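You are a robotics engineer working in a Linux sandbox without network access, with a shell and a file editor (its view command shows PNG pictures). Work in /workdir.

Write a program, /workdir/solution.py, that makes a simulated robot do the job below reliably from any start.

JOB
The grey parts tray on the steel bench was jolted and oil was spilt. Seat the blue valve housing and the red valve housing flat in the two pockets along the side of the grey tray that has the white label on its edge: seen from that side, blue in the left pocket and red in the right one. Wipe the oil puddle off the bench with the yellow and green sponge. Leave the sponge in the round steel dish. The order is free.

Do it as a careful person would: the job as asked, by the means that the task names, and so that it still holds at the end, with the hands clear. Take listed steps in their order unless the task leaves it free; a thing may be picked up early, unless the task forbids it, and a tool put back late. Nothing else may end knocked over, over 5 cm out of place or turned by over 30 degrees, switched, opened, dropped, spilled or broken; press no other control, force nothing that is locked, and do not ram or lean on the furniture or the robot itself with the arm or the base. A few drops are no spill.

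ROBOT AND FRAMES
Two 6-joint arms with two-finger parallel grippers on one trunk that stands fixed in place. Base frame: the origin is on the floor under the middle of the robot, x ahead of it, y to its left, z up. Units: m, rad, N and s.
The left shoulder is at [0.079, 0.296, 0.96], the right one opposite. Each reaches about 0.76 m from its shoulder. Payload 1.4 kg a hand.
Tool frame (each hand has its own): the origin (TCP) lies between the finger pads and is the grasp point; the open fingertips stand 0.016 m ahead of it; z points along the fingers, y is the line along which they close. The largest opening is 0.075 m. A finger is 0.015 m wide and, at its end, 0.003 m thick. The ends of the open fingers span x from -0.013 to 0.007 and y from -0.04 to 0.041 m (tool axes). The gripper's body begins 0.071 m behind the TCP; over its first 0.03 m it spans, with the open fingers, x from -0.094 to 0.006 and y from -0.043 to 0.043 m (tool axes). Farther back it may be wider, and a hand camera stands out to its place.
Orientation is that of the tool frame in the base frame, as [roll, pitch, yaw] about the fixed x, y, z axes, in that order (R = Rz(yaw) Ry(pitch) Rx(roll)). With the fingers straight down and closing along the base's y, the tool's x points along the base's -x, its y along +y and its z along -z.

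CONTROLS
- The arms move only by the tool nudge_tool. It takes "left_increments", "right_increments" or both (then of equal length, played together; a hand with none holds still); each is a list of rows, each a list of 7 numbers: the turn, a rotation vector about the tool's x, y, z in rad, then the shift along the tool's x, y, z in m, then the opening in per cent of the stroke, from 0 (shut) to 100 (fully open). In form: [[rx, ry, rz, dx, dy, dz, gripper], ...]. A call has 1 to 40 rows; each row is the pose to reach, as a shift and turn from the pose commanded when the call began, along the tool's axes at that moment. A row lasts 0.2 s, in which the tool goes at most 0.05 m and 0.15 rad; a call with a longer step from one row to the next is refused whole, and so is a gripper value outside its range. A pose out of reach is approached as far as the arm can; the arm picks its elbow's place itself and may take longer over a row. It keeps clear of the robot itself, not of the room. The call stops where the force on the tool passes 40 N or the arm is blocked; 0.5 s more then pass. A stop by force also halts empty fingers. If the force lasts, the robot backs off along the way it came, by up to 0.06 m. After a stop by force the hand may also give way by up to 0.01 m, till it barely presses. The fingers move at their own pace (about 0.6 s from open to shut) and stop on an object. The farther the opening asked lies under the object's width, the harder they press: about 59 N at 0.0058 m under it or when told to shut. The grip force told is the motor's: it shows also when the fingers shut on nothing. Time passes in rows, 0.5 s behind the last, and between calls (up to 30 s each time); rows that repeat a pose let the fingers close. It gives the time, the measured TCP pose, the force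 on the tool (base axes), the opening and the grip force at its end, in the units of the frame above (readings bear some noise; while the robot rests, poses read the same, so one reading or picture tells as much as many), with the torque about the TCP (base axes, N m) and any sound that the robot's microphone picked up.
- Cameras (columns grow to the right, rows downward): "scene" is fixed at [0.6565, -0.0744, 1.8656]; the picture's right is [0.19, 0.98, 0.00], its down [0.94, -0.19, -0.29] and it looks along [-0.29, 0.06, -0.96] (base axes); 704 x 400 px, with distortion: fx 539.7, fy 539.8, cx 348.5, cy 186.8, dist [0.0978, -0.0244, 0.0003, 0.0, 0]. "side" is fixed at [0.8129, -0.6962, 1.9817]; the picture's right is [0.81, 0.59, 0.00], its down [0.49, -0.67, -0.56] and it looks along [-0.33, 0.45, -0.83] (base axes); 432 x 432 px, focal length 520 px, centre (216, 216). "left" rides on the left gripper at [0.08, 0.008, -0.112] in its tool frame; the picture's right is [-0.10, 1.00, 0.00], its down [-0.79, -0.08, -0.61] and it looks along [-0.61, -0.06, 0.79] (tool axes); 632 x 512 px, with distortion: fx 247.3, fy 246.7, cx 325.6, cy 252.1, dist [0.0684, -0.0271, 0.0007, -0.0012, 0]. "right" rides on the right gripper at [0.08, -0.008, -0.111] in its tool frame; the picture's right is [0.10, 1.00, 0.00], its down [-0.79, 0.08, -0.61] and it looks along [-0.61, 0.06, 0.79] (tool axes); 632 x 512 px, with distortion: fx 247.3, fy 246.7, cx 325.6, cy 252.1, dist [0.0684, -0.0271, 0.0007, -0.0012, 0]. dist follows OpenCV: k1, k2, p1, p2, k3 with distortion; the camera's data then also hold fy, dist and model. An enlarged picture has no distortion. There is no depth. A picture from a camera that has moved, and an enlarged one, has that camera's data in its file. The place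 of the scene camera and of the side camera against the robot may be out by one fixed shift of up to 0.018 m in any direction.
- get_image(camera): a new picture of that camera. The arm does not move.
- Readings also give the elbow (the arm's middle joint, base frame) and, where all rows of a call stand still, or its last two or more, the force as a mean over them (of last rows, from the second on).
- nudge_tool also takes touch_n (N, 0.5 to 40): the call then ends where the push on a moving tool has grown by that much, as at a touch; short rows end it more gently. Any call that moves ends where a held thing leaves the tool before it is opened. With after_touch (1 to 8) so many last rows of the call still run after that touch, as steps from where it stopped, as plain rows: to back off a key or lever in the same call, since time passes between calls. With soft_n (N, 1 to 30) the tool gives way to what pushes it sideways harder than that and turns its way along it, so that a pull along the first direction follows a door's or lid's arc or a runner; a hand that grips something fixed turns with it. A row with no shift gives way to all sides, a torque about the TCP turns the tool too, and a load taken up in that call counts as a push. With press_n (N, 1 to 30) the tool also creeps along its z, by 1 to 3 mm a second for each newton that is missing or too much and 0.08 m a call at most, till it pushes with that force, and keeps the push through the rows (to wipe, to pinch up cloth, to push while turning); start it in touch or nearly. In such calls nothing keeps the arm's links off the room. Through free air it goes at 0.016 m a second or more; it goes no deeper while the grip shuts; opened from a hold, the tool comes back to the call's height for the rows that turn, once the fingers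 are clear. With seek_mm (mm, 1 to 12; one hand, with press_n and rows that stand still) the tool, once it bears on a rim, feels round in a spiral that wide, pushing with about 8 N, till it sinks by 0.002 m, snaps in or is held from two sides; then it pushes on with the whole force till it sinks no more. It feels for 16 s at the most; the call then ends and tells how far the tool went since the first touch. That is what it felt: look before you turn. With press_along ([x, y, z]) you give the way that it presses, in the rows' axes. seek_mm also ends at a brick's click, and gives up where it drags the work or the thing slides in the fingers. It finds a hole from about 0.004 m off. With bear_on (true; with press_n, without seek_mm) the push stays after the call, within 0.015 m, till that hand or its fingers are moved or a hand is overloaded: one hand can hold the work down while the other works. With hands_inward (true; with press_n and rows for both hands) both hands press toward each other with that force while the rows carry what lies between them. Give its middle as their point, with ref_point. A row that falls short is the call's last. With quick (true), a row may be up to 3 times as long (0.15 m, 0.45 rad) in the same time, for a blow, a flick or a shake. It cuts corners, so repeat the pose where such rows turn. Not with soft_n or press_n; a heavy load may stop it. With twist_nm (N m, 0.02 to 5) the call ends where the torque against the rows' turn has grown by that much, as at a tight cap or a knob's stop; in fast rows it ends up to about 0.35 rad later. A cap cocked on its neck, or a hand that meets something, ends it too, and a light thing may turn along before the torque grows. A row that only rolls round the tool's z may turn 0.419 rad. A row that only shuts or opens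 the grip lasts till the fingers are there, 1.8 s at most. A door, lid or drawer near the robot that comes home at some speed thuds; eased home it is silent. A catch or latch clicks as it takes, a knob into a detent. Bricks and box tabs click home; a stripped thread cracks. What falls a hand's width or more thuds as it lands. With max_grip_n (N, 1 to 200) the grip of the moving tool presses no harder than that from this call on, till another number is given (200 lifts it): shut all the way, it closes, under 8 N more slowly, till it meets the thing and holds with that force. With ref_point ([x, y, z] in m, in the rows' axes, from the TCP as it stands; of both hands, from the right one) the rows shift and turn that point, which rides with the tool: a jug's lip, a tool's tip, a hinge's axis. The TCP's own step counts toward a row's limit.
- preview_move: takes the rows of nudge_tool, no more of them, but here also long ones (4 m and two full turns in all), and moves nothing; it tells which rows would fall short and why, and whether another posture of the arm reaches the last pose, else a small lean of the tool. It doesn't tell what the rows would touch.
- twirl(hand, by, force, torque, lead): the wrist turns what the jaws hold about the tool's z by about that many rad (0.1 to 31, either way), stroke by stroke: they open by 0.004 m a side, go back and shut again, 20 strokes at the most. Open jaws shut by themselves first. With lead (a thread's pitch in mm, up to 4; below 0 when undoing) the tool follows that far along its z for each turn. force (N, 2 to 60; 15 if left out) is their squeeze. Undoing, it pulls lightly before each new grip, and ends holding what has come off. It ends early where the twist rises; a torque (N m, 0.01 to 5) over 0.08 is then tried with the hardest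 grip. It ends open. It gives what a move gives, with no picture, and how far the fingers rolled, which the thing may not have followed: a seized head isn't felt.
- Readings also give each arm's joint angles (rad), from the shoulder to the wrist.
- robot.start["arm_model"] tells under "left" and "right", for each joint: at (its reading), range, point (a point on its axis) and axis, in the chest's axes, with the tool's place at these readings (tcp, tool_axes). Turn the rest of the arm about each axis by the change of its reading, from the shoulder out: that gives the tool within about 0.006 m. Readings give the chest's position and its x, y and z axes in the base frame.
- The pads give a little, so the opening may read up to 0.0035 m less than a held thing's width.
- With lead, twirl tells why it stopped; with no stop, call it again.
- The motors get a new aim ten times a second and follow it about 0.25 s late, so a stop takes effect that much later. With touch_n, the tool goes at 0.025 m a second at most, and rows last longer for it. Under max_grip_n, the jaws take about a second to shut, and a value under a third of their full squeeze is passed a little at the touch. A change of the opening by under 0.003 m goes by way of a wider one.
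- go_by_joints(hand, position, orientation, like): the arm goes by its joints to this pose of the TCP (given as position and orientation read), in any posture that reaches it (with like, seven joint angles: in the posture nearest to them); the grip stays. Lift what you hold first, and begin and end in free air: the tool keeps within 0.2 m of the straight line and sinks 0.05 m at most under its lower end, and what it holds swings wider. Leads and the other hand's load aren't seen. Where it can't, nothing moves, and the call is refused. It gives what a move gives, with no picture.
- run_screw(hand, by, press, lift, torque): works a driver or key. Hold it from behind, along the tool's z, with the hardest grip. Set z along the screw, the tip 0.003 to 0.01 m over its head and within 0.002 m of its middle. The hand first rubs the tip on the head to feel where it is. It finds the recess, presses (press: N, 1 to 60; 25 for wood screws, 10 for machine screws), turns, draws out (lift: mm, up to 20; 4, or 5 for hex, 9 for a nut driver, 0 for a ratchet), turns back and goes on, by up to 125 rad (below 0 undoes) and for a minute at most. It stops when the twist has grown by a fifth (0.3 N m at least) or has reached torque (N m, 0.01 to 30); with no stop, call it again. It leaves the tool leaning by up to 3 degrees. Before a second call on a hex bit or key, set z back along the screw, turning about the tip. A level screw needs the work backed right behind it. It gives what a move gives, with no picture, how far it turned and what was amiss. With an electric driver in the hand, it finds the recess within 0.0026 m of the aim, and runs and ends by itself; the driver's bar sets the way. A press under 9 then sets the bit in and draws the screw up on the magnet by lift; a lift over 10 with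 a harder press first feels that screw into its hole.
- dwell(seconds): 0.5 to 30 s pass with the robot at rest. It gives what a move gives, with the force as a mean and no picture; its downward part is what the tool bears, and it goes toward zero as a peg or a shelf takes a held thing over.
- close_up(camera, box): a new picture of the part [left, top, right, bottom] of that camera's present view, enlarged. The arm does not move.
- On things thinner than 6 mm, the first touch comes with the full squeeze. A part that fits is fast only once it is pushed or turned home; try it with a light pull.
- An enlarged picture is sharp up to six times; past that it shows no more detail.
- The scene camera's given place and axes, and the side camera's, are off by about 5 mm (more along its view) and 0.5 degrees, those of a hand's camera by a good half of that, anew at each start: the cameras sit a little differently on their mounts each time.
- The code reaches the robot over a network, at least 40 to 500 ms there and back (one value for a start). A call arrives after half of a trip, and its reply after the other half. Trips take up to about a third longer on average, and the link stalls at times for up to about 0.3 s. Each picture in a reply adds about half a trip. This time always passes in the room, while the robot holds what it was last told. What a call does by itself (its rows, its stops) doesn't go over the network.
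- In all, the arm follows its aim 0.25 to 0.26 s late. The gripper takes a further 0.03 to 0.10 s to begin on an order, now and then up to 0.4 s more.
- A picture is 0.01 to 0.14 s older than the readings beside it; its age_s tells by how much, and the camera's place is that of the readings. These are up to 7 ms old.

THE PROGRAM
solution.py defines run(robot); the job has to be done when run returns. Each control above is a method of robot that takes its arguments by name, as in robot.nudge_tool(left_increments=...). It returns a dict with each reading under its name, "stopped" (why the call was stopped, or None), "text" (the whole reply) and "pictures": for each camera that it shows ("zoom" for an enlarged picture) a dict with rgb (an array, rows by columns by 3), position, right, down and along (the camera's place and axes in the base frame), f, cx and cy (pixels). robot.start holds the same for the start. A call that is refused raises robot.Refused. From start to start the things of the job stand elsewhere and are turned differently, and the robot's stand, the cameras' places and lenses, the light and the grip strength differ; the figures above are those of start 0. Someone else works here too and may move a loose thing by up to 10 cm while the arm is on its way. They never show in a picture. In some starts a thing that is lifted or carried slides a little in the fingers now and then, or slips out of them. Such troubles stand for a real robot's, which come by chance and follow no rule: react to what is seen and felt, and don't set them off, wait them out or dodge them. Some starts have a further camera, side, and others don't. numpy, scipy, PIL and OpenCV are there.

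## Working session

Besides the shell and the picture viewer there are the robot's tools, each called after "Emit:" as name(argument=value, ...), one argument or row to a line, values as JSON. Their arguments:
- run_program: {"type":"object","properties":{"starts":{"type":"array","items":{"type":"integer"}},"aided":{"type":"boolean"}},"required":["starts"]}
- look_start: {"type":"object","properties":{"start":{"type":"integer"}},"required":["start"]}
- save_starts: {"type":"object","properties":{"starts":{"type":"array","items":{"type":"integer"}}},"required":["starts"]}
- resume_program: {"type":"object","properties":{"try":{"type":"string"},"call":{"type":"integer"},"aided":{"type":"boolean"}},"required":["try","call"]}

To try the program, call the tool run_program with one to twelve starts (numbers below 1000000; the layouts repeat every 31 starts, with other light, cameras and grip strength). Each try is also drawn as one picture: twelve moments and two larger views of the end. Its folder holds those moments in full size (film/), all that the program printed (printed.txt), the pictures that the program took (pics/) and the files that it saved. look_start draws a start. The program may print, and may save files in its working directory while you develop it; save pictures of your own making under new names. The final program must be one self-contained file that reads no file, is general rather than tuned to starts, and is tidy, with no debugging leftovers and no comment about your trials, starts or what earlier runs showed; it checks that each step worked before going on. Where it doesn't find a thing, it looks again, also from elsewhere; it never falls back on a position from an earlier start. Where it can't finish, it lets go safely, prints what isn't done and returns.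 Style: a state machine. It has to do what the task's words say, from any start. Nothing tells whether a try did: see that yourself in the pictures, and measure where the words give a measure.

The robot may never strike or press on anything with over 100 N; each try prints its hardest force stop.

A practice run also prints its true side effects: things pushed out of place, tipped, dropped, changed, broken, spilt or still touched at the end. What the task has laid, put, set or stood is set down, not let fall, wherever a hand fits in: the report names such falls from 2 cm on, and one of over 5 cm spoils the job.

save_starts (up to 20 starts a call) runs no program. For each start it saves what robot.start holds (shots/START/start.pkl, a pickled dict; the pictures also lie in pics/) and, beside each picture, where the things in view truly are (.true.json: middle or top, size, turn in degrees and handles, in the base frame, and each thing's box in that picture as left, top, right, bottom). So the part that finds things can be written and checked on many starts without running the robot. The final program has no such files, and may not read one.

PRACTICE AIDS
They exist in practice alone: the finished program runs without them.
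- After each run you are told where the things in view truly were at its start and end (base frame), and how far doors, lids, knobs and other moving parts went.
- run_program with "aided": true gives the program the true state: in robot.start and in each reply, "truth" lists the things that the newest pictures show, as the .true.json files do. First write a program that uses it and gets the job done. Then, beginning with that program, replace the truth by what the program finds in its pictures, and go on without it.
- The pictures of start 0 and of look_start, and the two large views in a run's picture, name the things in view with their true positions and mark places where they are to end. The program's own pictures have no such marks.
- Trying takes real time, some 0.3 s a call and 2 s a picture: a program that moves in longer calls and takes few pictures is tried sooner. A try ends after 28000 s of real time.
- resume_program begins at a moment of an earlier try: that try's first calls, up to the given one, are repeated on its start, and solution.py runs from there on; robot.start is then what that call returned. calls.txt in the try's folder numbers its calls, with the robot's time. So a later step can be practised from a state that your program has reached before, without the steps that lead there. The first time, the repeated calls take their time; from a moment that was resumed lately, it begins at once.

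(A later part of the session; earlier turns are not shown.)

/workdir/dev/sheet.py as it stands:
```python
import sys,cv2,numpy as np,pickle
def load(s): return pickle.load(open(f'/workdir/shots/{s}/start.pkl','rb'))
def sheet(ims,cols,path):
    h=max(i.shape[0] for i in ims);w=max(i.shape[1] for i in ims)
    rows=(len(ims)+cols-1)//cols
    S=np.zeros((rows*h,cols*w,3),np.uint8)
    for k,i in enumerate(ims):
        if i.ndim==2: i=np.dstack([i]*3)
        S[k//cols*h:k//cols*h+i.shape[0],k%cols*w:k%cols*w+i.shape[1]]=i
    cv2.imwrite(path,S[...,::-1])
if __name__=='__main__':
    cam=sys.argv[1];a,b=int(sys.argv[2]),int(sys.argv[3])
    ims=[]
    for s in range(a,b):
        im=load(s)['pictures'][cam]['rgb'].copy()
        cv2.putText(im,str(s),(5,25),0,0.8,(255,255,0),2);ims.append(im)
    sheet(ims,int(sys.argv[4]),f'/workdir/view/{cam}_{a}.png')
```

Emit:
run_program(
  starts=[161,162,163,164,165,166,167,168,169,170,171,172],
  aided=false,
)

```text
start 161: the program ran to its end; ended at 223 s after 124 calls; force stops 0; side effects: none; picture: runs/031_start161/film.png
truly, at the start (base frame, m): valve housing middle [0.33, 0.14, 0.811], turned -107.0 degrees; grey tray first pocket top [0.424, 0.377, 0.808], turned -90.0 degrees; valve housing middle [0.529, 0.149, 0.811], turned 149.0 degrees; grey tray second pocket top [0.424, 0.283, 0.808], turned -90.0 degrees; sponge middle [0.404, 0.1, 0.816]; screw dish top [0.43, -0.299, 0.814], turned 87.0 degrees; valve housing middle [0.496, 0.283, 0.819], turned -90.0 degrees; part tray middle [0.46, 0.33, 0.808], turned -90.0 degrees; valve housing middle [0.496, 0.377, 0.819], turned -90.0 degrees; steel parts dish middle [0.43, -0.299, 0.821], turned 87.0 degrees; part tray middle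 [0.662, 0.15, 0.808], turned -92.0 degrees; dust plug middle [0.698, 0.209, 0.835], turned -92.0 degrees; valve housing middle [0.7, 0.196, 0.819], turned -92.0 degrees; dust plug middle [0.695, 0.115, 0.835], turned -92.0 degrees; code reader middle [0.674, -0.149, 0.883], turned -160.0 degrees; valve housing middle [0.696, 0.102, 0.819], turned -92.0 degrees
truly, at the end (base frame, m): valve housing middle [0.422, 0.378, 0.819], turned -89.0 degrees; grey tray first pocket top [0.424, 0.377, 0.808], turned -90.0 degrees; valve housing middle [0.423, 0.282, 0.819], turned -90.0 degrees; grey tray second pocket top [0.424, 0.283, 0.808], turned -90.0 degrees; sponge middle [0.434, -0.298, 0.83]; screw dish top [0.43, -0.299, 0.814], turned 87.0 degrees; steel parts dish middle [0.43, -0.299, 0.821], turned 87.0 degrees; part tray middle [0.46, 0.33, 0.808], turned -90.0 degrees; valve housing middle [0.496, 0.377, 0.819], turned -90.0 degrees; valve housing middle [0.496, 0.283, 0.819], turned -90.0 degrees
truly, parts that move: cell lamp switch turns from 0 (shut) to 90 (open) degrees: 90 at the start, 90 to 90 on the way, 90 at the end; start button slides from 0 (shut) to 4 (open) mm: -0 at the start, -0 to -0 on the way, -0 at the end; reset button slides from 0 (shut) to 4 (open) mm: -0 at the start, -0 to -0 on the way, -0 at the end; tools drawer slides from 0 (shut) to 400 (open) mm: 0 at the start, 0 to 0 on the way, 0 at the end
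The job is done.

start 162: the program ran to its end; ended at 198 s after 131 calls; force stops 0; side effects: none; picture: runs/031_start162/film.png
truly, at the start (base frame, m): valve housing middle [0.434, 0.1, 0.811], turned 66.0 degrees; grey tray first pocket top [0.424, 0.327, 0.808], turned -90.0 degrees; valve housing middle [0.535, 0.114, 0.811], turned 177.0 degrees; grey tray second pocket top [0.424, 0.233, 0.808], turned -90.0 degrees; sponge middle [0.353, -0.011, 0.816]; screw dish top [0.432, -0.313, 0.814], turned 71.0 degrees; valve housing middle [0.496, 0.233, 0.819], turned -90.0 degrees; part tray middle [0.46, 0.28, 0.808], turned -90.0 degrees; valve housing middle [0.496, 0.327, 0.819], turned -90.0 degrees; steel parts dish middle [0.432, -0.313, 0.821], turned 71.0 degrees; part tray middle [0.662, 0.1, 0.808], turned -92.0 degrees; dust plug middle [0.698, 0.159, 0.835], turned -92.0 degrees; dust plug middle [0.695, 0.065, 0.835], turned -92.0 degrees; valve housing middle [0.7, 0.146, 0.819], turned -92.0 degrees; code reader middle [0.674, -0.199, 0.883], turned -160.0 degrees; valve housing middle [0.696, 0.052, 0.819], turned -92.0 degrees
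truly, at the end (base frame, m): valve housing middle [0.425, 0.327, 0.819], turned -90.0 degrees; grey tray first pocket top [0.424, 0.327, 0.808], turned -90.0 degrees; valve housing middle [0.424, 0.233, 0.819], turned -89.0 degrees; grey tray second pocket top [0.424, 0.233, 0.808], turned -90.0 degrees; sponge middle [0.433, -0.314, 0.83]; screw dish top [0.432, -0.313, 0.814], turned 71.0 degrees; steel parts dish middle [0.432, -0.313, 0.821], turned 71.0 degrees; valve housing middle [0.496, 0.327, 0.819], turned -90.0 degrees; part tray middle [0.46, 0.28, 0.808], turned -90.0 degrees; valve housing middle [0.496, 0.233, 0.819], turned -90.0 degrees; cell lamp switch middle [0.645, 0.482, 0.867], turned to 90.0 degrees (shut 0.0, open 90.0); tools drawer middle [0.484, -0.399, 0.647], slid to 0.0 (shut 0.0, open 0.4); start button middle [0.645, 0.532, 0.862], slid to -0.0 (shut 0.0, open 0.004); reset button middle [0.645, 0.578, 0.862], slid to -0.0 (shut 0.0, open 0.004)
truly, parts that move: cell lamp switch turns from 0 (shut) to 90 (open) degrees: 90 at the start, 90 to 90 on the way, 90 at the end; start button slides from 0 (shut) to 4 (open) mm: -0 at the start, -0 to -0 on the way, -0 at the end; reset button slides from 0 (shut) to 4 (open) mm: -0 at the start, -0 to -0 on the way, -0 at the end; shuttle switch turns from 0 (shut) to 90 (open) degrees: 0 at the start, 0 to 0 on the way, 0 at the end; tools drawer slides from 0 (shut) to 400 (open) mm: 0 at the start, 0 to 0 on the way, 0 at the end; spares drawer slides from 0 (shut) to 400 (open) mm: 0 at the start, 0 to 0 on the way, 0 at the end
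The job is done.

start 163: the program ran to its end; ended at 251 s after 149 calls; force stops 0; side effects: none; picture: runs/031_start163/film.png
truly, at the start (base frame, m): valve housing middle [0.397, 0.137, 0.811], turned -7.0 degrees; grey tray first pocket top [0.474, 0.377, 0.808], turned -90.0 degrees; valve housing middle [0.592, 0.144, 0.811], turned 0.0 degrees; grey tray second pocket top [0.474, 0.283, 0.808], turned -90.0 degrees; sponge middle [0.435, 0.053, 0.816]; screw dish top [0.468, -0.318, 0.814], turned 172.0 degrees; part tray middle [0.51, 0.33, 0.808], turned -90.0 degrees; valve housing middle [0.546, 0.283, 0.819], turned -90.0 degrees; valve housing middle [0.546, 0.377, 0.819], turned -90.0 degrees; steel parts dish middle [0.468, -0.318, 0.821], turned 172.0 degrees
truly, at the end (base frame, m): valve housing middle [0.474, 0.378, 0.819], turned -90.0 degrees; grey tray first pocket top [0.474, 0.377, 0.808], turned -90.0 degrees; valve housing middle [0.474, 0.284, 0.819], turned -90.0 degrees; grey tray second pocket top [0.474, 0.283, 0.808], turned -90.0 degrees; sponge middle [0.469, -0.32, 0.83]; screw dish top [0.468, -0.318, 0.814], turned 172.0 degrees; steel parts dish middle [0.468, -0.318, 0.821], turned 172.0 degrees; part tray middle [0.51, 0.33, 0.808], turned -90.0 degrees; valve housing middle [0.546, 0.377, 0.819], turned -90.0 degrees; valve housing middle [0.546, 0.283, 0.819], turned -90.0 degrees
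truly, parts that move: cell lamp switch turns from 0 (shut) to 90 (open) degrees: 90 at the start, 90 to 90 on the way, 90 at the end; start button slides from 0 (shut) to 4 (open) mm: -0 at the start, -0 to -0 on the way, -0 at the end; parts scale tare button slides from 0 (shut) to 2 (open) mm: -0 at the start, -0 to -0 on the way, -0 at the end; bench emergency stop slides from 0 (shut) to 7 (open) mm: 0 at the start, 0 to 0 on the way, 0 at the end; tools drawer slides from 0 (shut) to 400 (open) mm: 0 at the start, 0 to 0 on the way, 0 at the end; ultrasonic bath timer knob turns from 0 (shut) to 270 (open) degrees: 0 at the start, 0 to 0 on the way, 0 at the end
SEAT: the red housing is not in the fingers
The job is done.

start 164: the program ran to its end; ended at 261 s after 160 calls; force stops 0; side effects: none; picture: runs/031_start164/film.png
truly, at the start (base frame, m): valve housing middle [0.389, 0.164, 0.811], turned -161.0 degrees; grey tray first pocket top [0.474, 0.377, 0.808], turned -90.0 degrees; valve housing middle [0.536, 0.165, 0.811], turned 52.0 degrees; grey tray second pocket top [0.474, 0.283, 0.808], turned -90.0 degrees; sponge middle [0.569, 0.021, 0.816]; screw dish top [0.473, -0.367, 0.814], turned -8.0 degrees; part tray middle [0.51, 0.33, 0.808], turned -90.0 degrees; valve housing middle [0.546, 0.283, 0.819], turned -90.0 degrees; valve housing middle [0.546, 0.377, 0.819], turned -90.0 degrees; steel parts dish middle [0.473, -0.367, 0.821], turned -8.0 degrees; part tray middle [0.712, 0.15, 0.808], turned -92.0 degrees
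truly, at the end (base frame, m): valve housing middle [0.473, 0.378, 0.819], turned -89.0 degrees; grey tray first pocket top [0.474, 0.377, 0.808], turned -90.0 degrees; valve housing middle [0.473, 0.283, 0.819], turned -90.0 degrees; grey tray second pocket top [0.474, 0.283, 0.808], turned -90.0 degrees; sponge middle [0.477, -0.368, 0.83]; screw dish top [0.473, -0.367, 0.814], turned -8.0 degrees; steel parts dish middle [0.473, -0.367, 0.821], turned -8.0 degrees; part tray middle [0.51, 0.33, 0.808], turned -90.0 degrees; valve housing middle [0.546, 0.377, 0.819], turned -90.0 degrees; valve housing middle [0.546, 0.283, 0.819], turned -90.0 degrees
truly, parts that move: cell lamp switch turns from 0 (shut) to 90 (open) degrees: 90 at the start, 90 to 90 on the way, 90 at the end; start button slides from 0 (shut) to 4 (open) mm: -0 at the start, -0 to -0 on the way, -0 at the end; reset button slides from 0 (shut) to 4 (open) mm: -0 at the start, -0 to -0 on the way, -0 at the end; test button slides from 0 (shut) to 4 (open) mm: -0 at the start, -0 to -0 on the way, -0 at the end; tools drawer slides from 0 (shut) to 400 (open) mm: 0 at the start, 0 to 0 on the way, 0 at the end; ultrasonic bath timer knob turns from 0 (shut) to 270 (open) degrees: 0 at the start, 0 to 0 on the way, 0 at the end; spares drawer slides from 0 (shut) to 400 (open) mm: 0 at the start, 0 to 0 on the way, 0 at the end
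APPROACH: the blue housing is not where it was seen before
SEAT: the red housing is not in the fingers
The job is done.

start 165: the program ran to its end; ended at 180 s after 120 calls; force stops 0; side effects: none; picture: runs/031_start165/film.png
truly, at the start (base frame, m): valve housing middle [0.36, 0.062, 0.811], turned -15.0 degrees; grey tray first pocket top [0.424, 0.277, 0.808], turned -90.0 degrees; valve housing middle [0.509, 0.08, 0.811], turned 1.0 degrees; grey tray second pocket top [0.424, 0.183, 0.808], turned -90.0 degrees; sponge middle [0.38, -0.012, 0.816]; screw dish top [0.482, -0.359, 0.814], turned 58.0 degrees; valve housing middle [0.496, 0.183, 0.819], turned -90.0 degrees; part tray middle [0.46, 0.23, 0.808], turned -90.0 degrees; valve housing middle [0.496, 0.277, 0.819], turned -90.0 degrees; steel parts dish middle [0.482, -0.359, 0.821], turned 58.0 degrees; code reader middle [0.674, -0.249, 0.883], turned -160.0 degrees; part tray middle [0.662, 0.05, 0.808], turned -92.0 degrees; dust plug middle [0.698, 0.109, 0.835], turned -92.0 degrees; valve housing middle [0.7, 0.096, 0.819], turned -92.0 degrees; dust plug middle [0.695, 0.015, 0.835], turned -92.0 degrees; valve housing middle [0.696, 0.002, 0.819], turned -92.0 degrees
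truly, at the end (base frame, m): valve housing middle [0.424, 0.277, 0.819], turned -90.0 degrees; grey tray first pocket top [0.424, 0.277, 0.808], turned -90.0 degrees; valve housing middle [0.424, 0.183, 0.819], turned -90.0 degrees; grey tray second pocket top [0.424, 0.183, 0.808], turned -90.0 degrees; sponge middle [0.485, -0.359, 0.83]; screw dish top [0.482, -0.359, 0.814], turned 58.0 degrees; steel parts dish middle [0.482, -0.359, 0.821], turned 58.0 degrees; valve housing middle [0.496, 0.277, 0.819], turned -90.0 degrees; part tray middle [0.46, 0.23, 0.808], turned -90.0 degrees; tools drawer middle [0.484, -0.449, 0.647], slid to 0.0 (shut 0.0, open 0.4); valve housing middle [0.496, 0.183, 0.819], turned -90.0 degrees; start button middle [0.645, 0.482, 0.862], slid to -0.0 (shut 0.0, open 0.004); cell lamp switch middle [0.645, 0.432, 0.867], turned to 90.0 degrees (shut 0.0, open 90.0); reset button middle [0.645, 0.528, 0.862], slid to -0.0 (shut 0.0, open 0.004)
truly, parts that move: start button slides from 0 (shut) to 4 (open) mm: -0 at the start, -0 to -0 on the way, -0 at the end; cell lamp switch turns from 0 (shut) to 90 (open) degrees: 90 at the start, 90 to 90 on the way, 90 at the end; tools drawer slides from 0 (shut) to 400 (open) mm: 0 at the start, 0 to 0 on the way, 0 at the end; reset button slides from 0 (shut) to 4 (open) mm: -0 at the start, -0 to -0 on the way, -0 at the end; shuttle switch turns from 0 (shut) to 90 (open) degrees: 0 at the start, 0 to 0 on the way, 0 at the end; bench emergency stop slides from 0 (shut) to 7 (open) mm: 0 at the start, 0 to 0 on the way, 0 at the end; spares drawer slides from 0 (shut) to 400 (open) mm: 0 at the start, 0 to 0 on the way, 0 at the end; ultrasonic bath timer knob turns from 0 (shut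) to 270 (open) degrees: 0 at the start, 0 to 0 on the way, 0 at the end
APPROACH: the blue housing is not where it was seen before
The job is done.

start 166: the program ran to its end; ended at 245 s after 151 calls; force stops 0; side effects: none; picture: runs/031_start166/film.png
truly, at the start (base frame, m): valve housing middle [0.425, 0.069, 0.811], turned 59.0 degrees; grey tray first pocket top [0.424, 0.327, 0.808], turned -90.0 degrees; valve housing middle [0.519, 0.091, 0.811], turned 41.0 degrees; grey tray second pocket top [0.424, 0.233, 0.808], turned -90.0 degrees; sponge middle [0.502, -0.046, 0.816]; screw dish top [0.469, -0.423, 0.814], turned -34.0 degrees; part tray middle [0.46, 0.28, 0.808], turned -90.0 degrees; valve housing middle [0.496, 0.233, 0.819], turned -90.0 degrees; valve housing middle [0.496, 0.327, 0.819], turned -90.0 degrees; steel parts dish middle [0.469, -0.423, 0.821], turned -34.0 degrees; code reader middle [0.674, -0.199, 0.883], turned -160.0 degrees; part tray middle [0.662, 0.1, 0.808], turned -92.0 degrees; dust plug middle [0.698, 0.159, 0.835], turned -92.0 degrees; dust plug middle [0.695, 0.065, 0.835], turned -92.0 degrees; valve housing middle [0.7, 0.146, 0.819], turned -92.0 degrees
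truly, at the end (base frame, m): valve housing middle [0.423, 0.327, 0.819], turned -90.0 degrees; grey tray first pocket top [0.424, 0.327, 0.808], turned -90.0 degrees; valve housing middle [0.424, 0.232, 0.819], turned -90.0 degrees; grey tray second pocket top [0.424, 0.233, 0.808], turned -90.0 degrees; sponge middle [0.468, -0.423, 0.83]; screw dish top [0.469, -0.423, 0.814], turned -34.0 degrees; steel parts dish middle [0.469, -0.423, 0.821], turned -34.0 degrees; valve housing middle [0.496, 0.327, 0.819], turned -90.0 degrees; part tray middle [0.46, 0.28, 0.808], turned -90.0 degrees; valve housing middle [0.496, 0.233, 0.819], turned -90.0 degrees; cell lamp switch middle [0.645, 0.482, 0.867], turned to 90.0 degrees (shut 0.0, open 90.0); tools drawer middle [0.483, -0.399, 0.647], slid to 0.0 (shut 0.0, open 0.4); start button middle [0.645, 0.532, 0.862], slid to -0.0 (shut 0.0, open 0.004); reset button middle [0.645, 0.578, 0.862], slid to -0.0 (shut 0.0, open 0.004)
truly, parts that move: cell lamp switch turns from 0 (shut) to 90 (open) degrees: 90 at the start, 90 to 90 on the way, 90 at the end; start button slides from 0 (shut) to 4 (open) mm: -0 at the start, -0 to -0 on the way, -0 at the end; tools drawer slides from 0 (shut) to 400 (open) mm: 0 at the start, 0 to 0 on the way, 0 at the end; reset button slides from 0 (shut) to 4 (open) mm: -0 at the start, -0 to -0 on the way, -0 at the end; shuttle switch turns from 0 (shut) to 90 (open) degrees: 0 at the start, 0 to 0 on the way, 0 at the end; ultrasonic bath timer knob turns from 0 (shut) to 270 (open) degrees: 0 at the start, 0 to 0 on the way, 0 at the end; ultrasonic bath power button slides from 0 (shut) to 2 (open) mm: -0 at the start, -0 to -0 on the way, -0 at the end
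APPROACH: the left camera does not show the red housing
SEAT: the red housing is not in the fingers
The job is done.

start 167: the program ran to its end; ended at 373 s after 217 calls; force stops 0; side effects: none; picture: runs/031_start167/film.png
truly, at the start (base frame, m): valve housing middle [0.449, 0.1, 0.811], turned -9.0 degrees; grey tray first pocket top [0.474, 0.327, 0.808], turned -90.0 degrees; valve housing middle [0.536, 0.1, 0.811], turned -12.0 degrees; grey tray second pocket top [0.474, 0.233, 0.808], turned -90.0 degrees; sponge middle [0.618, -0.081, 0.816]; screw dish top [0.491, -0.351, 0.814], turned 166.0 degrees; part tray middle [0.51, 0.28, 0.808], turned -90.0 degrees; valve housing middle [0.546, 0.233, 0.819], turned -90.0 degrees; valve housing middle [0.546, 0.327, 0.819], turned -90.0 degrees; steel parts dish middle [0.491, -0.351, 0.821], turned 166.0 degrees
truly, at the end (base frame, m): valve housing middle [0.473, 0.327, 0.819], turned -90.0 degrees; grey tray first pocket top [0.474, 0.327, 0.808], turned -90.0 degrees; valve housing middle [0.475, 0.231, 0.819], turned -90.0 degrees; grey tray second pocket top [0.474, 0.233, 0.808], turned -90.0 degrees; sponge middle [0.49, -0.351, 0.83]; screw dish top [0.491, -0.351, 0.814], turned 166.0 degrees; steel parts dish middle [0.491, -0.351, 0.821], turned 166.0 degrees; part tray middle [0.51, 0.28, 0.808], turned -90.0 degrees; valve housing middle [0.546, 0.327, 0.819], turned -90.0 degrees
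truly, parts that move: cell lamp switch turns from 0 (shut) to 90 (open) degrees: 90 at the start, 90 to 90 on the way, 90 at the end; start button slides from 0 (shut) to 4 (open) mm: -0 at the start, -0 to -0 on the way, -0 at the end; reset button slides from 0 (shut) to 4 (open) mm: -0 at the start, -0 to -0 on the way, -0 at the end; gauge plunger slides from 0 (shut) to 29 (open) mm: -0 at the start, -0 to -0 on the way, -0 at the end; test button slides from 0 (shut) to 4 (open) mm: -0 at the start, -0 to -0 on the way, -0 at the end; tools drawer slides from 0 (shut) to 400 (open) mm: 0 at the start, 0 to 0 on the way, 0 at the end; spares drawer slides from 0 (shut) to 400 (open) mm: 0 at the start, 0 to 0 on the way, 0 at the end; ultrasonic bath timer knob turns from 0 (shut) to 270 (open) degrees: 0 at the start, 0 to 0 on the way, 0 at the end
SEAT: the blue housing is not in the fingers
SEAT: something holds the left hand up
SEAT: something holds the left hand up
SEAT: something holds the left hand up
The job is done.

start 168: the program ran to its end; ended at 195 s after 131 calls; force stops 0; side effects: none; picture: runs/031_start168/film.png
truly, at the start (base frame, m): valve housing middle [0.405, 0.167, 0.811], turned -30.0 degrees; grey tray first pocket top [0.474, 0.377, 0.808], turned -90.0 degrees; valve housing middle [0.568, 0.157, 0.811], turned -30.0 degrees; grey tray second pocket top [0.474, 0.283, 0.808], turned -90.0 degrees; sponge middle [0.472, 0.049, 0.816]; screw dish top [0.432, -0.304, 0.814], turned 112.0 degrees; steel parts dish middle [0.432, -0.304, 0.821], turned 112.0 degrees; part tray middle [0.51, 0.33, 0.808], turned -90.0 degrees; valve housing middle [0.546, 0.377, 0.819], turned -90.0 degrees; valve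 housing middle [0.546, 0.283, 0.819], turned -90.0 degrees
truly, at the end (base frame, m): valve housing middle [0.476, 0.376, 0.819], turned -90.0 degrees; grey tray first pocket top [0.474, 0.377, 0.808], turned -90.0 degrees; valve housing middle [0.475, 0.285, 0.819], turned -90.0 degrees; grey tray second pocket top [0.474, 0.283, 0.808], turned -90.0 degrees; sponge middle [0.435, -0.304, 0.83]; screw dish top [0.432, -0.304, 0.814], turned 112.0 degrees; steel parts dish middle [0.432, -0.304, 0.821], turned 112.0 degrees; part tray middle [0.51, 0.33, 0.808], turned -90.0 degrees; valve housing middle [0.546, 0.377, 0.819], turned -90.0 degrees; valve housing middle [0.546, 0.283, 0.819], turned -90.0 degrees
truly, parts that move: cell lamp switch turns from 0 (shut) to 90 (open) degrees: 90 at the start, 90 to 90 on the way, 90 at the end; start button slides from 0 (shut) to 4 (open) mm: -0 at the start, -0 to -0 on the way, -0 at the end; reset button slides from 0 (shut) to 4 (open) mm: -0 at the start, -0 to -0 on the way, -0 at the end; tools drawer slides from 0 (shut) to 400 (open) mm: 0 at the start, 0 to 0 on the way, 0 at the end; spares drawer slides from 0 (shut) to 400 (open) mm: 0 at the start, 0 to 0 on the way, 0 at the end
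The job is done.

start 169: the program ran to its end; ended at 242 s after 147 calls; force stops 0; side effects: none; picture: runs/031_start169/film.png
truly, at the start (base frame, m): valve housing middle [0.391, 0.143, 0.811], turned 138.0 degrees; grey tray first pocket top [0.474, 0.377, 0.808], turned -90.0 degrees; valve housing middle [0.534, 0.146, 0.811], turned 25.0 degrees; grey tray second pocket top [0.474, 0.283, 0.808], turned -90.0 degrees; sponge middle [0.591, -0.068, 0.816]; screw dish top [0.445, -0.288, 0.814], turned 63.0 degrees; valve housing middle [0.546, 0.283, 0.819], turned -90.0 degrees; part tray middle [0.51, 0.33, 0.808], turned -90.0 degrees; steel parts dish middle [0.445, -0.288, 0.821], turned 63.0 degrees; valve housing middle [0.546, 0.377, 0.819], turned -90.0 degrees
truly, at the end (base frame, m): valve housing middle [0.475, 0.377, 0.819], turned -90.0 degrees; grey tray first pocket top [0.474, 0.377, 0.808], turned -90.0 degrees; valve housing middle [0.473, 0.283, 0.819], turned -90.0 degrees; grey tray second pocket top [0.474, 0.283, 0.808], turned -90.0 degrees; sponge middle [0.445, -0.29, 0.83]; screw dish top [0.445, -0.288, 0.814], turned 63.0 degrees; steel parts dish middle [0.445, -0.288, 0.821], turned 63.0 degrees; part tray middle [0.51, 0.33, 0.808], turned -90.0 degrees; valve housing middle [0.546, 0.377, 0.819], turned -90.0 degrees; valve housing middle [0.546, 0.283, 0.819], turned -90.0 degrees
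truly, parts that move: cell lamp switch turns from 0 (shut) to 90 (open) degrees: 90 at the start, 90 to 90 on the way, 90 at the end; start button slides from 0 (shut) to 4 (open) mm: -0 at the start, -0 to -0 on the way, -0 at the end; reset button slides from 0 (shut) to 4 (open) mm: -0 at the start, -0 to -0 on the way, -0 at the end; tools drawer slides from 0 (shut) to 400 (open) mm: 0 at the start, 0 to 0 on the way, 0 at the end; gauge plunger slides from 0 (shut) to 29 (open) mm: -0 at the start, -0 to -0 on the way, -0 at the end; test button slides from 0 (shut) to 4 (open) mm: -0 at the start, -0 to -0 on the way, -0 at the end; spares drawer slides from 0 (shut) to 400 (open) mm: 0 at the start, 0 to 0 on the way, 0 at the end
The job is done.

start 170: the program ran to its end; ended at 179 s after 112 calls; force stops 0; side effects: none; picture: runs/031_start170/film.png
truly, at the start (base frame, m): valve housing middle [0.356, 0.062, 0.811], turned 138.0 degrees; grey tray first pocket top [0.424, 0.277, 0.808], turned -90.0 degrees; valve housing middle [0.545, 0.029, 0.811], turned 57.0 degrees; grey tray second pocket top [0.424, 0.183, 0.808], turned -90.0 degrees; sponge middle [0.381, -0.05, 0.816]; screw dish top [0.413, -0.361, 0.814], turned -12.0 degrees; steel parts dish middle [0.413, -0.361, 0.821], turned -12.0 degrees; valve housing middle [0.496, 0.277, 0.819], turned -90.0 degrees; part tray middle [0.46, 0.23, 0.808], turned -90.0 degrees; code reader middle [0.674, -0.249, 0.883], turned -160.0 degrees; valve housing middle [0.496, 0.183, 0.819], turned -90.0 degrees; cell lamp switch middle [0.645, 0.432, 0.867], turned to 90.0 degrees (shut 0.0, open 90.0); start button middle [0.645, 0.482, 0.862], slid to -0.0 (shut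 0.0, open 0.004); reset button middle [0.645, 0.528, 0.862], slid to -0.0 (shut 0.0, open 0.004); shuttle switch middle [0.645, 0.582, 0.867], turned to 0.0 degrees (shut 0.0, open 90.0); bench emergency stop middle [0.653, 0.645, 0.899], slid to 0.0 (shut 0.0, open 0.007)
truly, at the end (base frame, m): valve housing middle [0.425, 0.277, 0.819], turned -90.0 degrees; grey tray first pocket top [0.424, 0.277, 0.808], turned -90.0 degrees; valve housing middle [0.422, 0.183, 0.819], turned 91.0 degrees; grey tray second pocket top [0.424, 0.183, 0.808], turned -90.0 degrees; sponge middle [0.413, -0.362, 0.83]; screw dish top [0.413, -0.361, 0.814], turned -12.0 degrees; steel parts dish middle [0.413, -0.361, 0.821], turned -12.0 degrees; valve housing middle [0.496, 0.277, 0.819], turned -90.0 degrees; part tray middle [0.46, 0.23, 0.808], turned -90.0 degrees; valve housing middle [0.496, 0.183, 0.819], turned -90.0 degrees
truly, parts that move: cell lamp switch turns from 0 (shut) to 90 (open) degrees: 90 at the start, 90 to 90 on the way, 90 at the end; start button slides from 0 (shut) to 4 (open) mm: -0 at the start, -0 to -0 on the way, -0 at the end; reset button slides from 0 (shut) to 4 (open) mm: -0 at the start, -0 to -0 on the way, -0 at the end; shuttle switch turns from 0 (shut) to 90 (open) degrees: 0 at the start, 0 to 0 on the way, 0 at the end; bench emergency stop slides from 0 (shut) to 7 (open) mm: 0 at the start, 0 to 0 on the way, 0 at the end; tools drawer slides from 0 (shut) to 400 (open) mm: 0 at the start, 0 to 0 on the way, 0 at the end; spares drawer slides from 0 (shut) to 400 (open) mm: 0 at the start, 0 to 0 on the way, 0 at the end
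The job is done.

start 171: the program ran to its end; ended at 209 s after 145 calls; force stops 0; side effects: none; picture: runs/031_start171/film.png
truly, at the start (base frame, m): valve housing middle [0.414, 0.125, 0.811], turned 160.0 degrees; grey tray first pocket top [0.424, 0.327, 0.808], turned -90.0 degrees; valve housing middle [0.487, 0.107, 0.811], turned 93.0 degrees; grey tray second pocket top [0.424, 0.233, 0.808], turned -90.0 degrees; sponge middle [0.557, -0.07, 0.816]; screw dish top [0.422, -0.387, 0.814], turned -12.0 degrees; valve housing middle [0.496, 0.233, 0.819], turned -90.0 degrees; part tray middle [0.46, 0.28, 0.808], turned -90.0 degrees; valve housing middle [0.496, 0.327, 0.819], turned -90.0 degrees; steel parts dish middle [0.422, -0.387, 0.821], turned -12.0 degrees; part tray middle [0.662, 0.1, 0.808], turned -92.0 degrees; dust plug middle [0.698, 0.159, 0.835], turned -92.0 degrees; dust plug middle [0.695, 0.065, 0.835], turned -92.0 degrees; valve housing middle [0.7, 0.146, 0.819], turned -92.0 degrees; code reader middle [0.674, -0.199, 0.883], turned -160.0 degrees; valve housing middle [0.696, 0.052, 0.819], turned -92.0 degrees
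truly, at the end (base frame, m): valve housing middle [0.424, 0.327, 0.819], turned -90.0 degrees; grey tray first pocket top [0.424, 0.327, 0.808], turned -90.0 degrees; valve housing middle [0.425, 0.232, 0.819], turned -90.0 degrees; grey tray second pocket top [0.424, 0.233, 0.808], turned -90.0 degrees; sponge middle [0.425, -0.389, 0.83]; screw dish top [0.422, -0.387, 0.814], turned -12.0 degrees; steel parts dish middle [0.422, -0.387, 0.821], turned -12.0 degrees; valve housing middle [0.496, 0.327, 0.819], turned -90.0 degrees; part tray middle [0.46, 0.28, 0.808], turned -90.0 degrees; valve housing middle [0.496, 0.233, 0.819], turned -90.0 degrees; cell lamp switch middle [0.645, 0.482, 0.867], turned to 90.0 degrees (shut 0.0, open 90.0); start button middle [0.645, 0.532, 0.862], slid to -0.0 (shut 0.0, open 0.004); tools drawer middle [0.483, -0.399, 0.647], slid to 0.0 (shut 0.0, open 0.4); reset button middle [0.645, 0.578, 0.862], slid to -0.0 (shut 0.0, open 0.004)
truly, parts that move: cell lamp switch turns from 0 (shut) to 90 (open) degrees: 90 at the start, 90 to 90 on the way, 90 at the end; start button slides from 0 (shut) to 4 (open) mm: -0 at the start, -0 to -0 on the way, -0 at the end; tools drawer slides from 0 (shut) to 400 (open) mm: 0 at the start, 0 to 0 on the way, 0 at the end; reset button slides from 0 (shut) to 4 (open) mm: -0 at the start, -0 to -0 on the way, -0 at the end
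SEAT: the blue housing is not in the fingers
The job is done.

start 172: the program ran to its end; ended at 181 s after 121 calls; force stops 0; side effects: none; picture: runs/031_start172/film.png
truly, at the start (base frame, m): valve housing middle [0.423, 0.114, 0.811], turned -89.0 degrees; grey tray first pocket top [0.424, 0.327, 0.808], turned -90.0 degrees; valve housing middle [0.53, 0.093, 0.811], turned -113.0 degrees; grey tray second pocket top [0.424, 0.233, 0.808], turned -90.0 degrees; sponge middle [0.434, -0.011, 0.816]; screw dish top [0.461, -0.376, 0.814], turned 52.0 degrees; valve housing middle [0.496, 0.233, 0.819], turned -90.0 degrees; part tray middle [0.46, 0.28, 0.808], turned -90.0 degrees; valve housing middle [0.496, 0.327, 0.819], turned -90.0 degrees; part tray middle [0.662, 0.1, 0.808], turned -92.0 degrees; steel parts dish middle [0.461, -0.376, 0.821], turned 52.0 degrees; dust plug middle [0.698, 0.159, 0.835], turned -92.0 degrees; dust plug middle [0.695, 0.065, 0.835], turned -92.0 degrees; valve housing middle [0.7, 0.146, 0.819], turned -92.0 degrees
truly, at the end (base frame, m): valve housing middle [0.424, 0.327, 0.819], turned -90.0 degrees; grey tray first pocket top [0.424, 0.327, 0.808], turned -90.0 degrees; valve housing middle [0.424, 0.232, 0.819], turned -90.0 degrees; grey tray second pocket top [0.424, 0.233, 0.808], turned -90.0 degrees; sponge middle [0.465, -0.374, 0.83]; screw dish top [0.461, -0.376, 0.814], turned 52.0 degrees; steel parts dish middle [0.461, -0.376, 0.821], turned 52.0 degrees; valve housing middle [0.496, 0.327, 0.819], turned -90.0 degrees; part tray middle [0.46, 0.28, 0.808], turned -90.0 degrees; valve housing middle [0.496, 0.233, 0.819], turned -90.0 degrees; tools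 drawer middle [0.483, -0.399, 0.647], slid to 0.0 (shut 0.0, open 0.4)
truly, parts that move: tools drawer slides from 0 (shut) to 400 (open) mm: 0 at the start, 0 to 0 on the way, 0 at the end; cell lamp switch turns from 0 (shut) to 90 (open) degrees: 90 at the start, 90 to 90 on the way, 90 at the end; start button slides from 0 (shut) to 4 (open) mm: -0 at the start, -0 to -0 on the way, -0 at the end; reset button slides from 0 (shut) to 4 (open) mm: -0 at the start, -0 to -0 on the way, -0 at the end; shuttle switch turns from 0 (shut) to 90 (open) degrees: 0 at the start, 0 to 0 on the way, 0 at the end; spares drawer slides from 0 (shut) to 400 (open) mm: 0 at the start, 0 to 0 on the way, 0 at the end
The job is done.
```

```bash
cd /workdir && ls runs/031_start167 runs/031_start167/film && ls runs/031_start167/pics | grep png | tr '\n' ' ' && cat runs/031_start167/printed.txt && head -c 1500 runs/031_start167/calls.txt; cat dev/m.py; cat dev/oil_view.py
```

```text
runs/031_start167:
calls.txt
film
film.png
pics
printed.txt
solution.py

runs/031_start167/film:
00_0s.png
01_19s.png
02_44s.png
03_65s.png
04_93s.png
05_117s.png
06_146s.png
07_182s.png
08_219s.png
09_266s.png
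10_332s.png
11_373s.png
000_left.png 000_right.png 000_scene.png 000_side.png 004_scene.png 005_zoom.png 006_zoom.png 007_zoom.png 008_zoom.png 009_zoom.png 011_zoom.png 013_left.png 014_zoom.png 017_left.png 020_zoom.png 022_zoom.png 025_zoom.png 028_zoom.png 036_scene.png 037_zoom.png 040_left.png 043_zoom.png 046_zoom.png 051_zoom.png 056_zoom.png 061_left.png 073_scene.png 074_zoom.png 075_zoom.png 078_left.png 080_zoom.png 082_zoom.png 086_zoom.png 091_left.png 102_scene.png 103_zoom.png 106_left.png 108_zoom.png 112_zoom.png 116_zoom.png 121_left.png 132_scene.png 133_zoom.png 135_left.png 138_zoom.png 140_zoom.png 142_zoom.png 145_zoom.png 149_left.png 152_zoom.png 154_zoom.png 157_zoom.png 162_scene.png 166_right.png 169_zoom.png 174_scene.png 176_right.png 178_zoom.png 180_zoom.png 186_zoom.png 213_zoom.png 215_right.png 224_zoom.png 226_scene.png 228_left.png 230_zoom.png 232_zoom.png 235_zoom.png 238_left.png 242_zoom.png 244_zoom.png 247_zoom.png 251_scene.png SEAT: the blue housing is not in the fingers
SEAT: something holds the left hand up
SEAT: something holds the left hand up
SEAT: something holds the left hand up
The job is done.
1 4.0 s nudge_tool
2 7.5 s nudge_tool
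3 7.7 s get_image
4 9.2 s close_up
5 9.9 s close_up
6 10.8 s close_up
7 11.9 s close_up
8 13.3 s close_up
9 14.3 s close_up
10 17.4 s nudge_tool
11 17.6 s get_image
12 19.4 s close_up
13 24.4 s nudge_tool
14 24.6 s get_image
15 27.0 s nudge_tool
16 27.2 s close_up
17 28.7 s nudge_tool
18 28.9 s close_up
19 30.0 s nudge_tool
20 30.2 s close_up
21 31.7 s nudge_tool
22 33.2 s nudge_tool
23 33.4 s close_up
24 34.7 s nudge_tool
25 37.8 s nudge_tool
26 39.5 s nudge_tool
27 43.8 s nudge_tool
28 44.7 s nudge_tool
29 44.8 s get_image
30 46.1 s close_up
31 53.1 s nudge_tool
32 53.3 s get_image
33 56.4 s nudge_tool
34 57.2 s nudge_tool
35 57.5 s close_up
36 58.6 s nudge_tool
37 58.8 s close_up
38 60.4 s nudge_tool
39 61.2 s nudge_tool
40 62.1 s nudge_tool
41 63.0 s nudge_tool
42 63.2 s close_up
43 65.1 s nudge_tool
44 66.6 s nudge_tool
45 67.7 s nudge_tool
46 67.9 s close_up
47 69.4 s nudge_tool
48 72.9 s nudge_tool
49 74.0 s nudge_tool
50 74.2 s get_image
51 77.5 s nudge_tool
52 80.0 s nudge_tool
53 83.9 s nudge_tool
54 85.0 s nudge_tool
55 86.3 s nudge_tool
56 87.4 s nudge_tool
57 89.3 s nudge_tool
58 93.2 s nudge_tool
59 93.4 s get_image
60 95.1 s close_up
61 96.9 s close_up
62 104.2 s nudge_tool
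63 104.4 s get_image
64 106.8 s nudge_tool
65 107.1 s close_up
66 108.6 s nudge_tool
67 108.8 s close_up
68 110.1 s nudge_tool
69 111.6 s nudge_tool
70 111.8 s close_up
71 113.3 s nudge_tool
72 117.3 s nudge_tool
73 118.4 s nudge_tool
74 118.5 s get_imagimport sys,cv2,glob
sys.path.insert(0,'/workdir/dev')
from sheet import sheet
out,cols=sys.argv[1],int(sys.argv[2]); sc=float(sys.argv[3])
ims=[]
for f in sys.argv[4:]:
    im=cv2.imread(f)[...,::-1].copy()
    if sc!=1: im=cv2.resize(im,None,fx=sc,fy=sc,interpolation=cv2.INTER_AREA)
    cv2.putText(im,f.split('/')[-1][:-4],(3,14),0,0.45,(255,255,0),1); ims.append(im)
sheet(ims,cols,'/workdir/view/'+out+'.png')
# before / after (scene, enhanced) / after (hand) for each run
from oil_pics import *
cols=[]
for run in sys.argv[1:]:
    box,pics,_=oil_pics(run); c=box.mean(0); ims=[]; S=[f for k,f in pics if k=='scene']; H=[f for k,f in pics if k!='scene']
    for f,g in ((S[0],1),(S[-1],5),((H or S)[-1],2)):
        p=Picture(load_pic(f)); v,seen,_=p.top_view(c-(0.085,0.11),c+(0.085,0.11),BENCH,0.001); m=np.median(v[seen],axis=0)
        im=np.clip(150+(v-m)*g,0,255).astype(np.uint8); im[~seen]=0; ims.append(im[:168,:218])
    col=np.vstack(ims).copy(); cv2.putText(col,run.split('start')[1]+f' x{len(S)-1}',(3,16),0,.55,(255,0,0),2); cols.append(col)
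while len(cols)>6 and len(cols)%6: cols.append(0*cols[0])
cv2.imwrite('/workdir/view/oil2.png',np.vstack([np.hstack(cols[i:i+6]) for i in range(0,len(cols),6)])[...,::-1])
```

View /workdir/runs/031_start167/film.png

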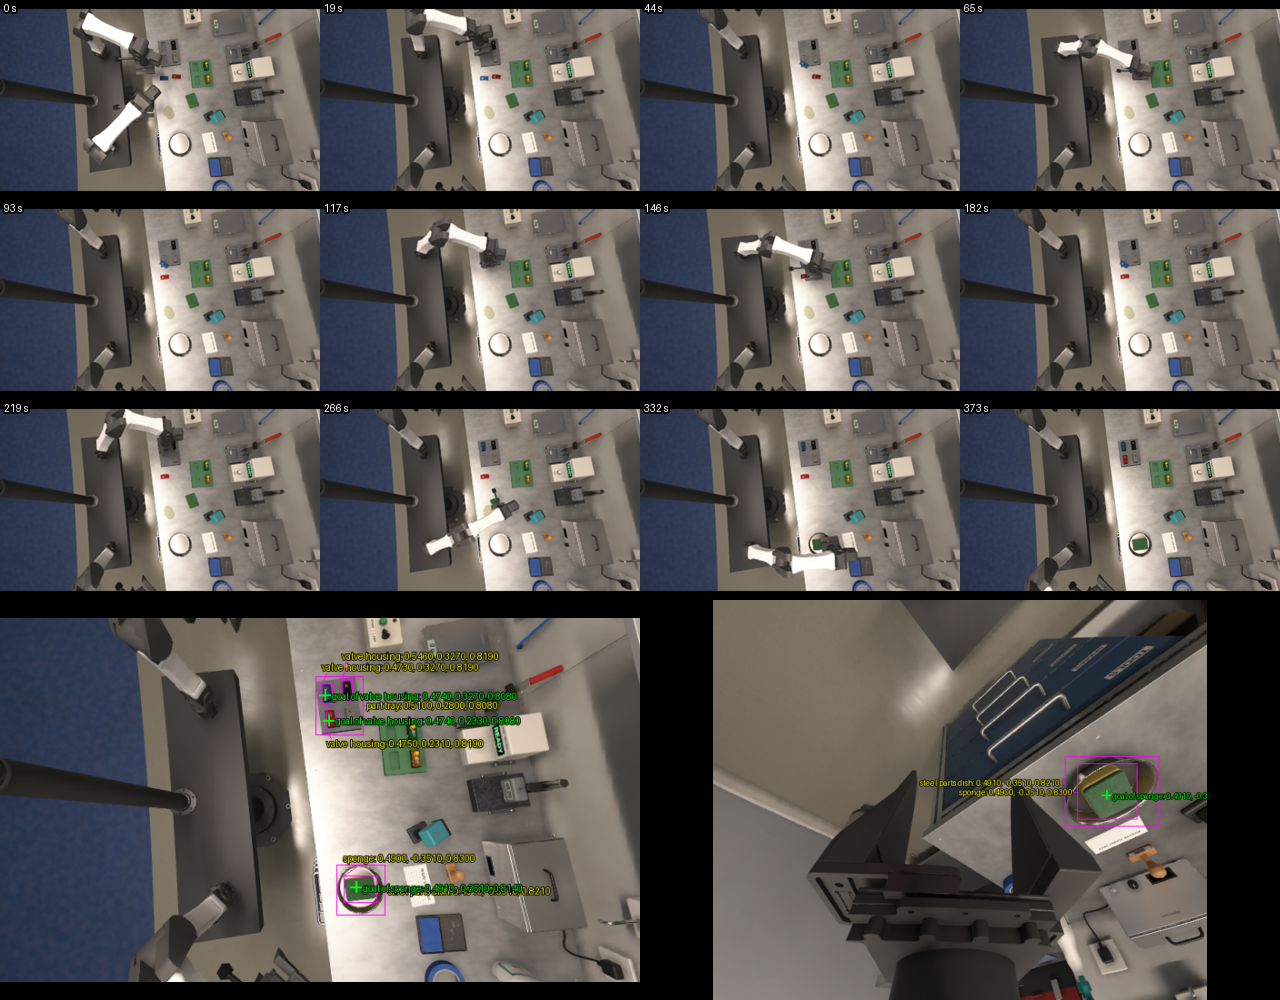

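```bash
cd /workdir && P=runs/031_start167/pics && python3 dev/m.py s167 3 0.68 $P/037_zoom.png $P/061_left.png $P/074_zoom.png $P/091_left.png $P/103_zoom.png $P/121_left.png $P/133_zoom.png $P/135_left.png $P/138_zoom.png; sed -n 49,112p runs/031_start167/calls.txt | tr '\n' ';'
```

```text
49 74.0 s nudge_tool;50 74.2 s get_image;51 77.5 s nudge_tool;52 80.0 s nudge_tool;53 83.9 s nudge_tool;54 85.0 s nudge_tool;55 86.3 s nudge_tool;56 87.4 s nudge_tool;57 89.3 s nudge_tool;58 93.2 s nudge_tool;59 93.4 s get_image;60 95.1 s close_up;61 96.9 s close_up;62 104.2 s nudge_tool;63 104.4 s get_image;64 106.8 s nudge_tool;65 107.1 s close_up;66 108.6 s nudge_tool;67 108.8 s close_up;68 110.1 s nudge_tool;69 111.6 s nudge_tool;70 111.8 s close_up;71 113.3 s nudge_tool;72 117.3 s nudge_tool;73 118.4 s nudge_tool;74 118.5 s get_image;75 122.2 s nudge_tool;76 124.2 s nudge_tool;77 128.1 s nudge_tool;78 129.2 s nudge_tool;79 130.5 s nudge_tool;80 131.6 s nudge_tool;81 133.5 s nudge_tool;82 137.4 s nudge_tool;83 137.6 s get_image;84 139.2 s close_up;85 146.2 s nudge_tool;86 146.3 s get_image;87 148.8 s nudge_tool;88 149.2 s close_up;89 150.8 s nudge_tool;90 151.7 s nudge_tool;91 152.6 s nudge_tool;92 152.8 s close_up;93 154.6 s nudge_tool;94 156.2 s nudge_tool;95 156.4 s close_up;96 157.9 s nudge_tool;97 161.9 s nudge_tool;98 163.0 s nudge_tool;99 163.2 s get_image;100 166.8 s nudge_tool;101 169.0 s nudge_tool;102 172.9 s nudge_tool;103 174.1 s nudge_tool;104 175.6 s nudge_tool;105 176.7 s nudge_tool;106 178.6 s nudge_tool;107 182.5 s nudge_tool;108 182.7 s get_image;109 184.2 s close_up;110 191.0 s nudge_tool;111 191.2 s get_image;112 196.3 s nudge_tool;
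```

View /workdir/view/s167.png

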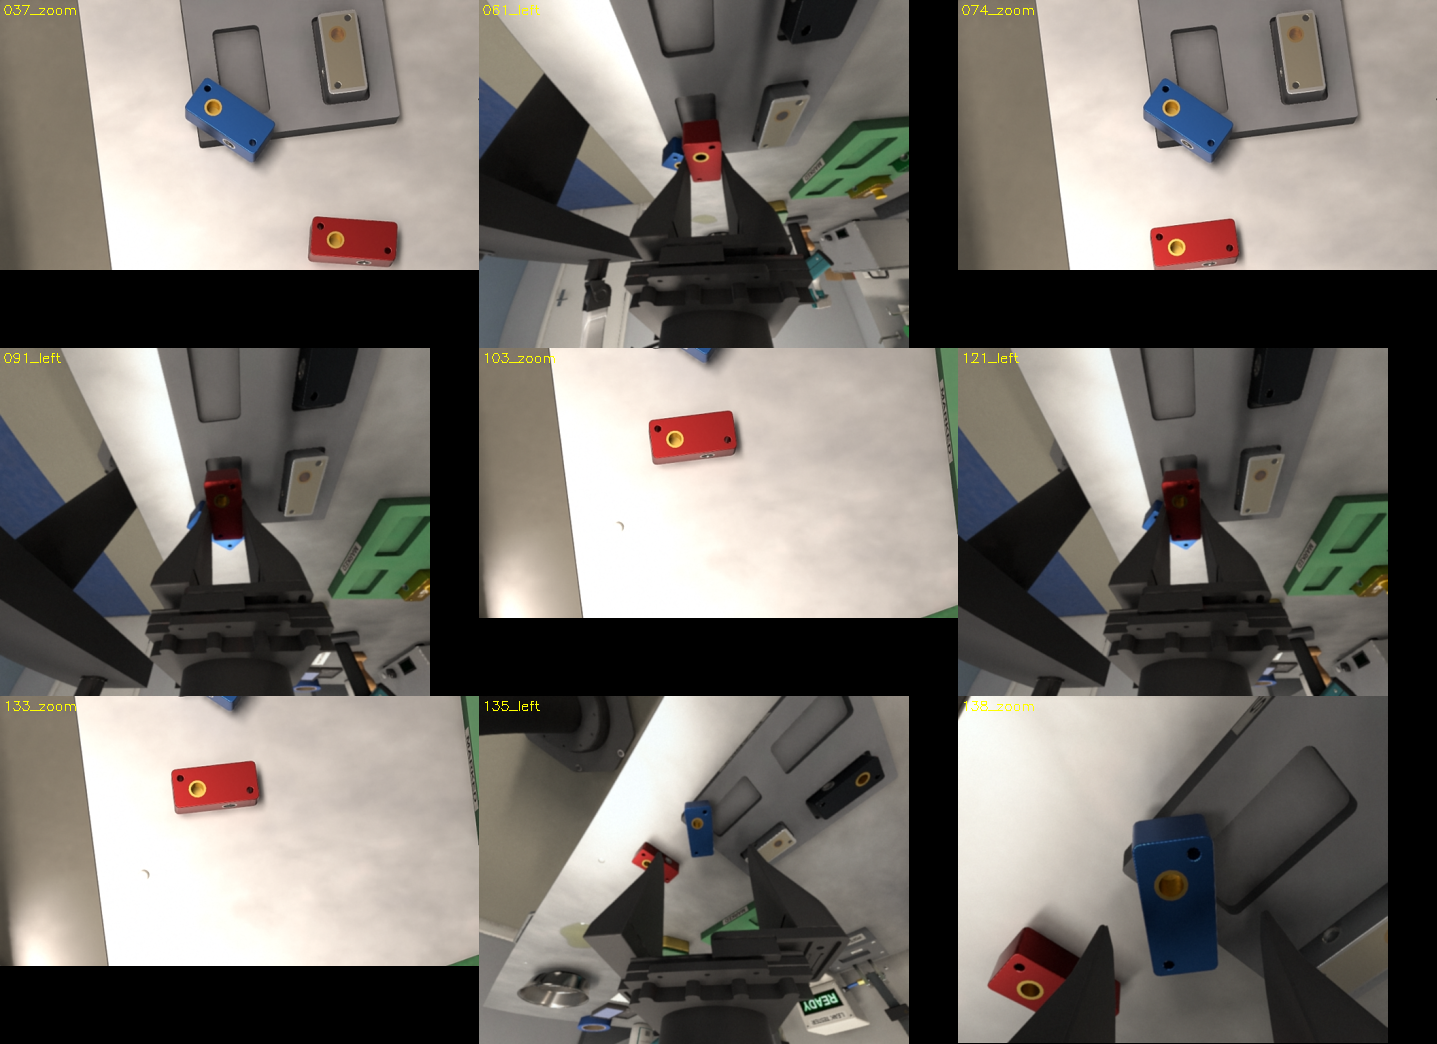

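```bash
cd /workdir && cat dev/oil_pics.py; ls runs/031_start167/pics | tail -8; cat runs/031_start167/pics/224_zoom.json; echo; cat runs/031_start167/pics/213_zoom.json
```

```text
# index of the oil close-ups of the dev runs: (run, kind, png)
import sys,glob,json,re; sys.path[:0]=['/workdir/dev']
from core import *
from PIL import Image
def load_pic(png):
    j=json.load(open(png[:-4]+'.json')); j['rgb']=np.array(Image.open(png).convert('RGB')); return j
def oil_pics(run):
    R=f'/workdir/runs/{run}/'; calls=[int(l.split()[0]) for l in open(R+'calls.txt') if 'get_image' in l or 'close_up' in l]
    P=[f for f in sorted(glob.glob(R+'pics/*.png')) if '/000_' not in f]; assert len(P)==len(calls),(run,len(P),len(calls))
    m=dict(zip(calls,P)); L=open(R+'log.txt').read().split('\n')
    box=[l for l in L if '   oil ' in l][0]; v=[float(x) for x in re.findall(r'-?\d+\.\d*',box.split('oil')[1])]
    return np.array(v).reshape(2,2),[(l.split('oilnear')[1].split()[0],m[int(l[1:4])]) for l in L if 'oilnear' in l], P[0]
if __name__=='__main__':
    rows=[]
    for run in sys.argv[1:]:
        box,pics,_=oil_pics(run); c=box.mean(0); ims=[]
        for kind,f in pics:
            if kind!='scene': continue
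            p=Picture(load_pic(f)); v,seen,_=p.top_view(c-(0.07,0.085),c+(0.07,0.085),BENCH,0.0007); m=np.median(v[seen],axis=0)
            ims.append(np.clip(128+(v-m)*5,0,255).astype(np.uint8)[:198,:240])
        while len(ims)<3: ims.append(0*ims[0])
        rows.append(np.vstack(ims[:3]))
    cv2.imwrite('/workdir/view/oil2.png',np.hstack(rows)[...,::-1])
242_zoom.json
242_zoom.png
244_zoom.json
244_zoom.png
247_zoom.json
247_zoom.png
251_scene.json
251_scene.png
{"position": [0.3388, -0.1604, 0.9976], "right": [-0.1917, 0.9783, -0.078], "down": [0.516, 0.1681, 0.8399], "along": [0.8349, 0.1208, -0.5371], "f": 413.3, "cx": 298.9, "cy": 462.6, "age_s": 0.022}
{"position": [0.3969, -0.1296, 1.8275], "right": [0.9926, -0.1218, 0.0], "down": [-0.121, -0.9857, -0.1172], "along": [0.0143, 0.1163, -0.9931], "f": 1769.9, "cx": 227.5, "cy": -28.7, "age_s": 0.045}
```

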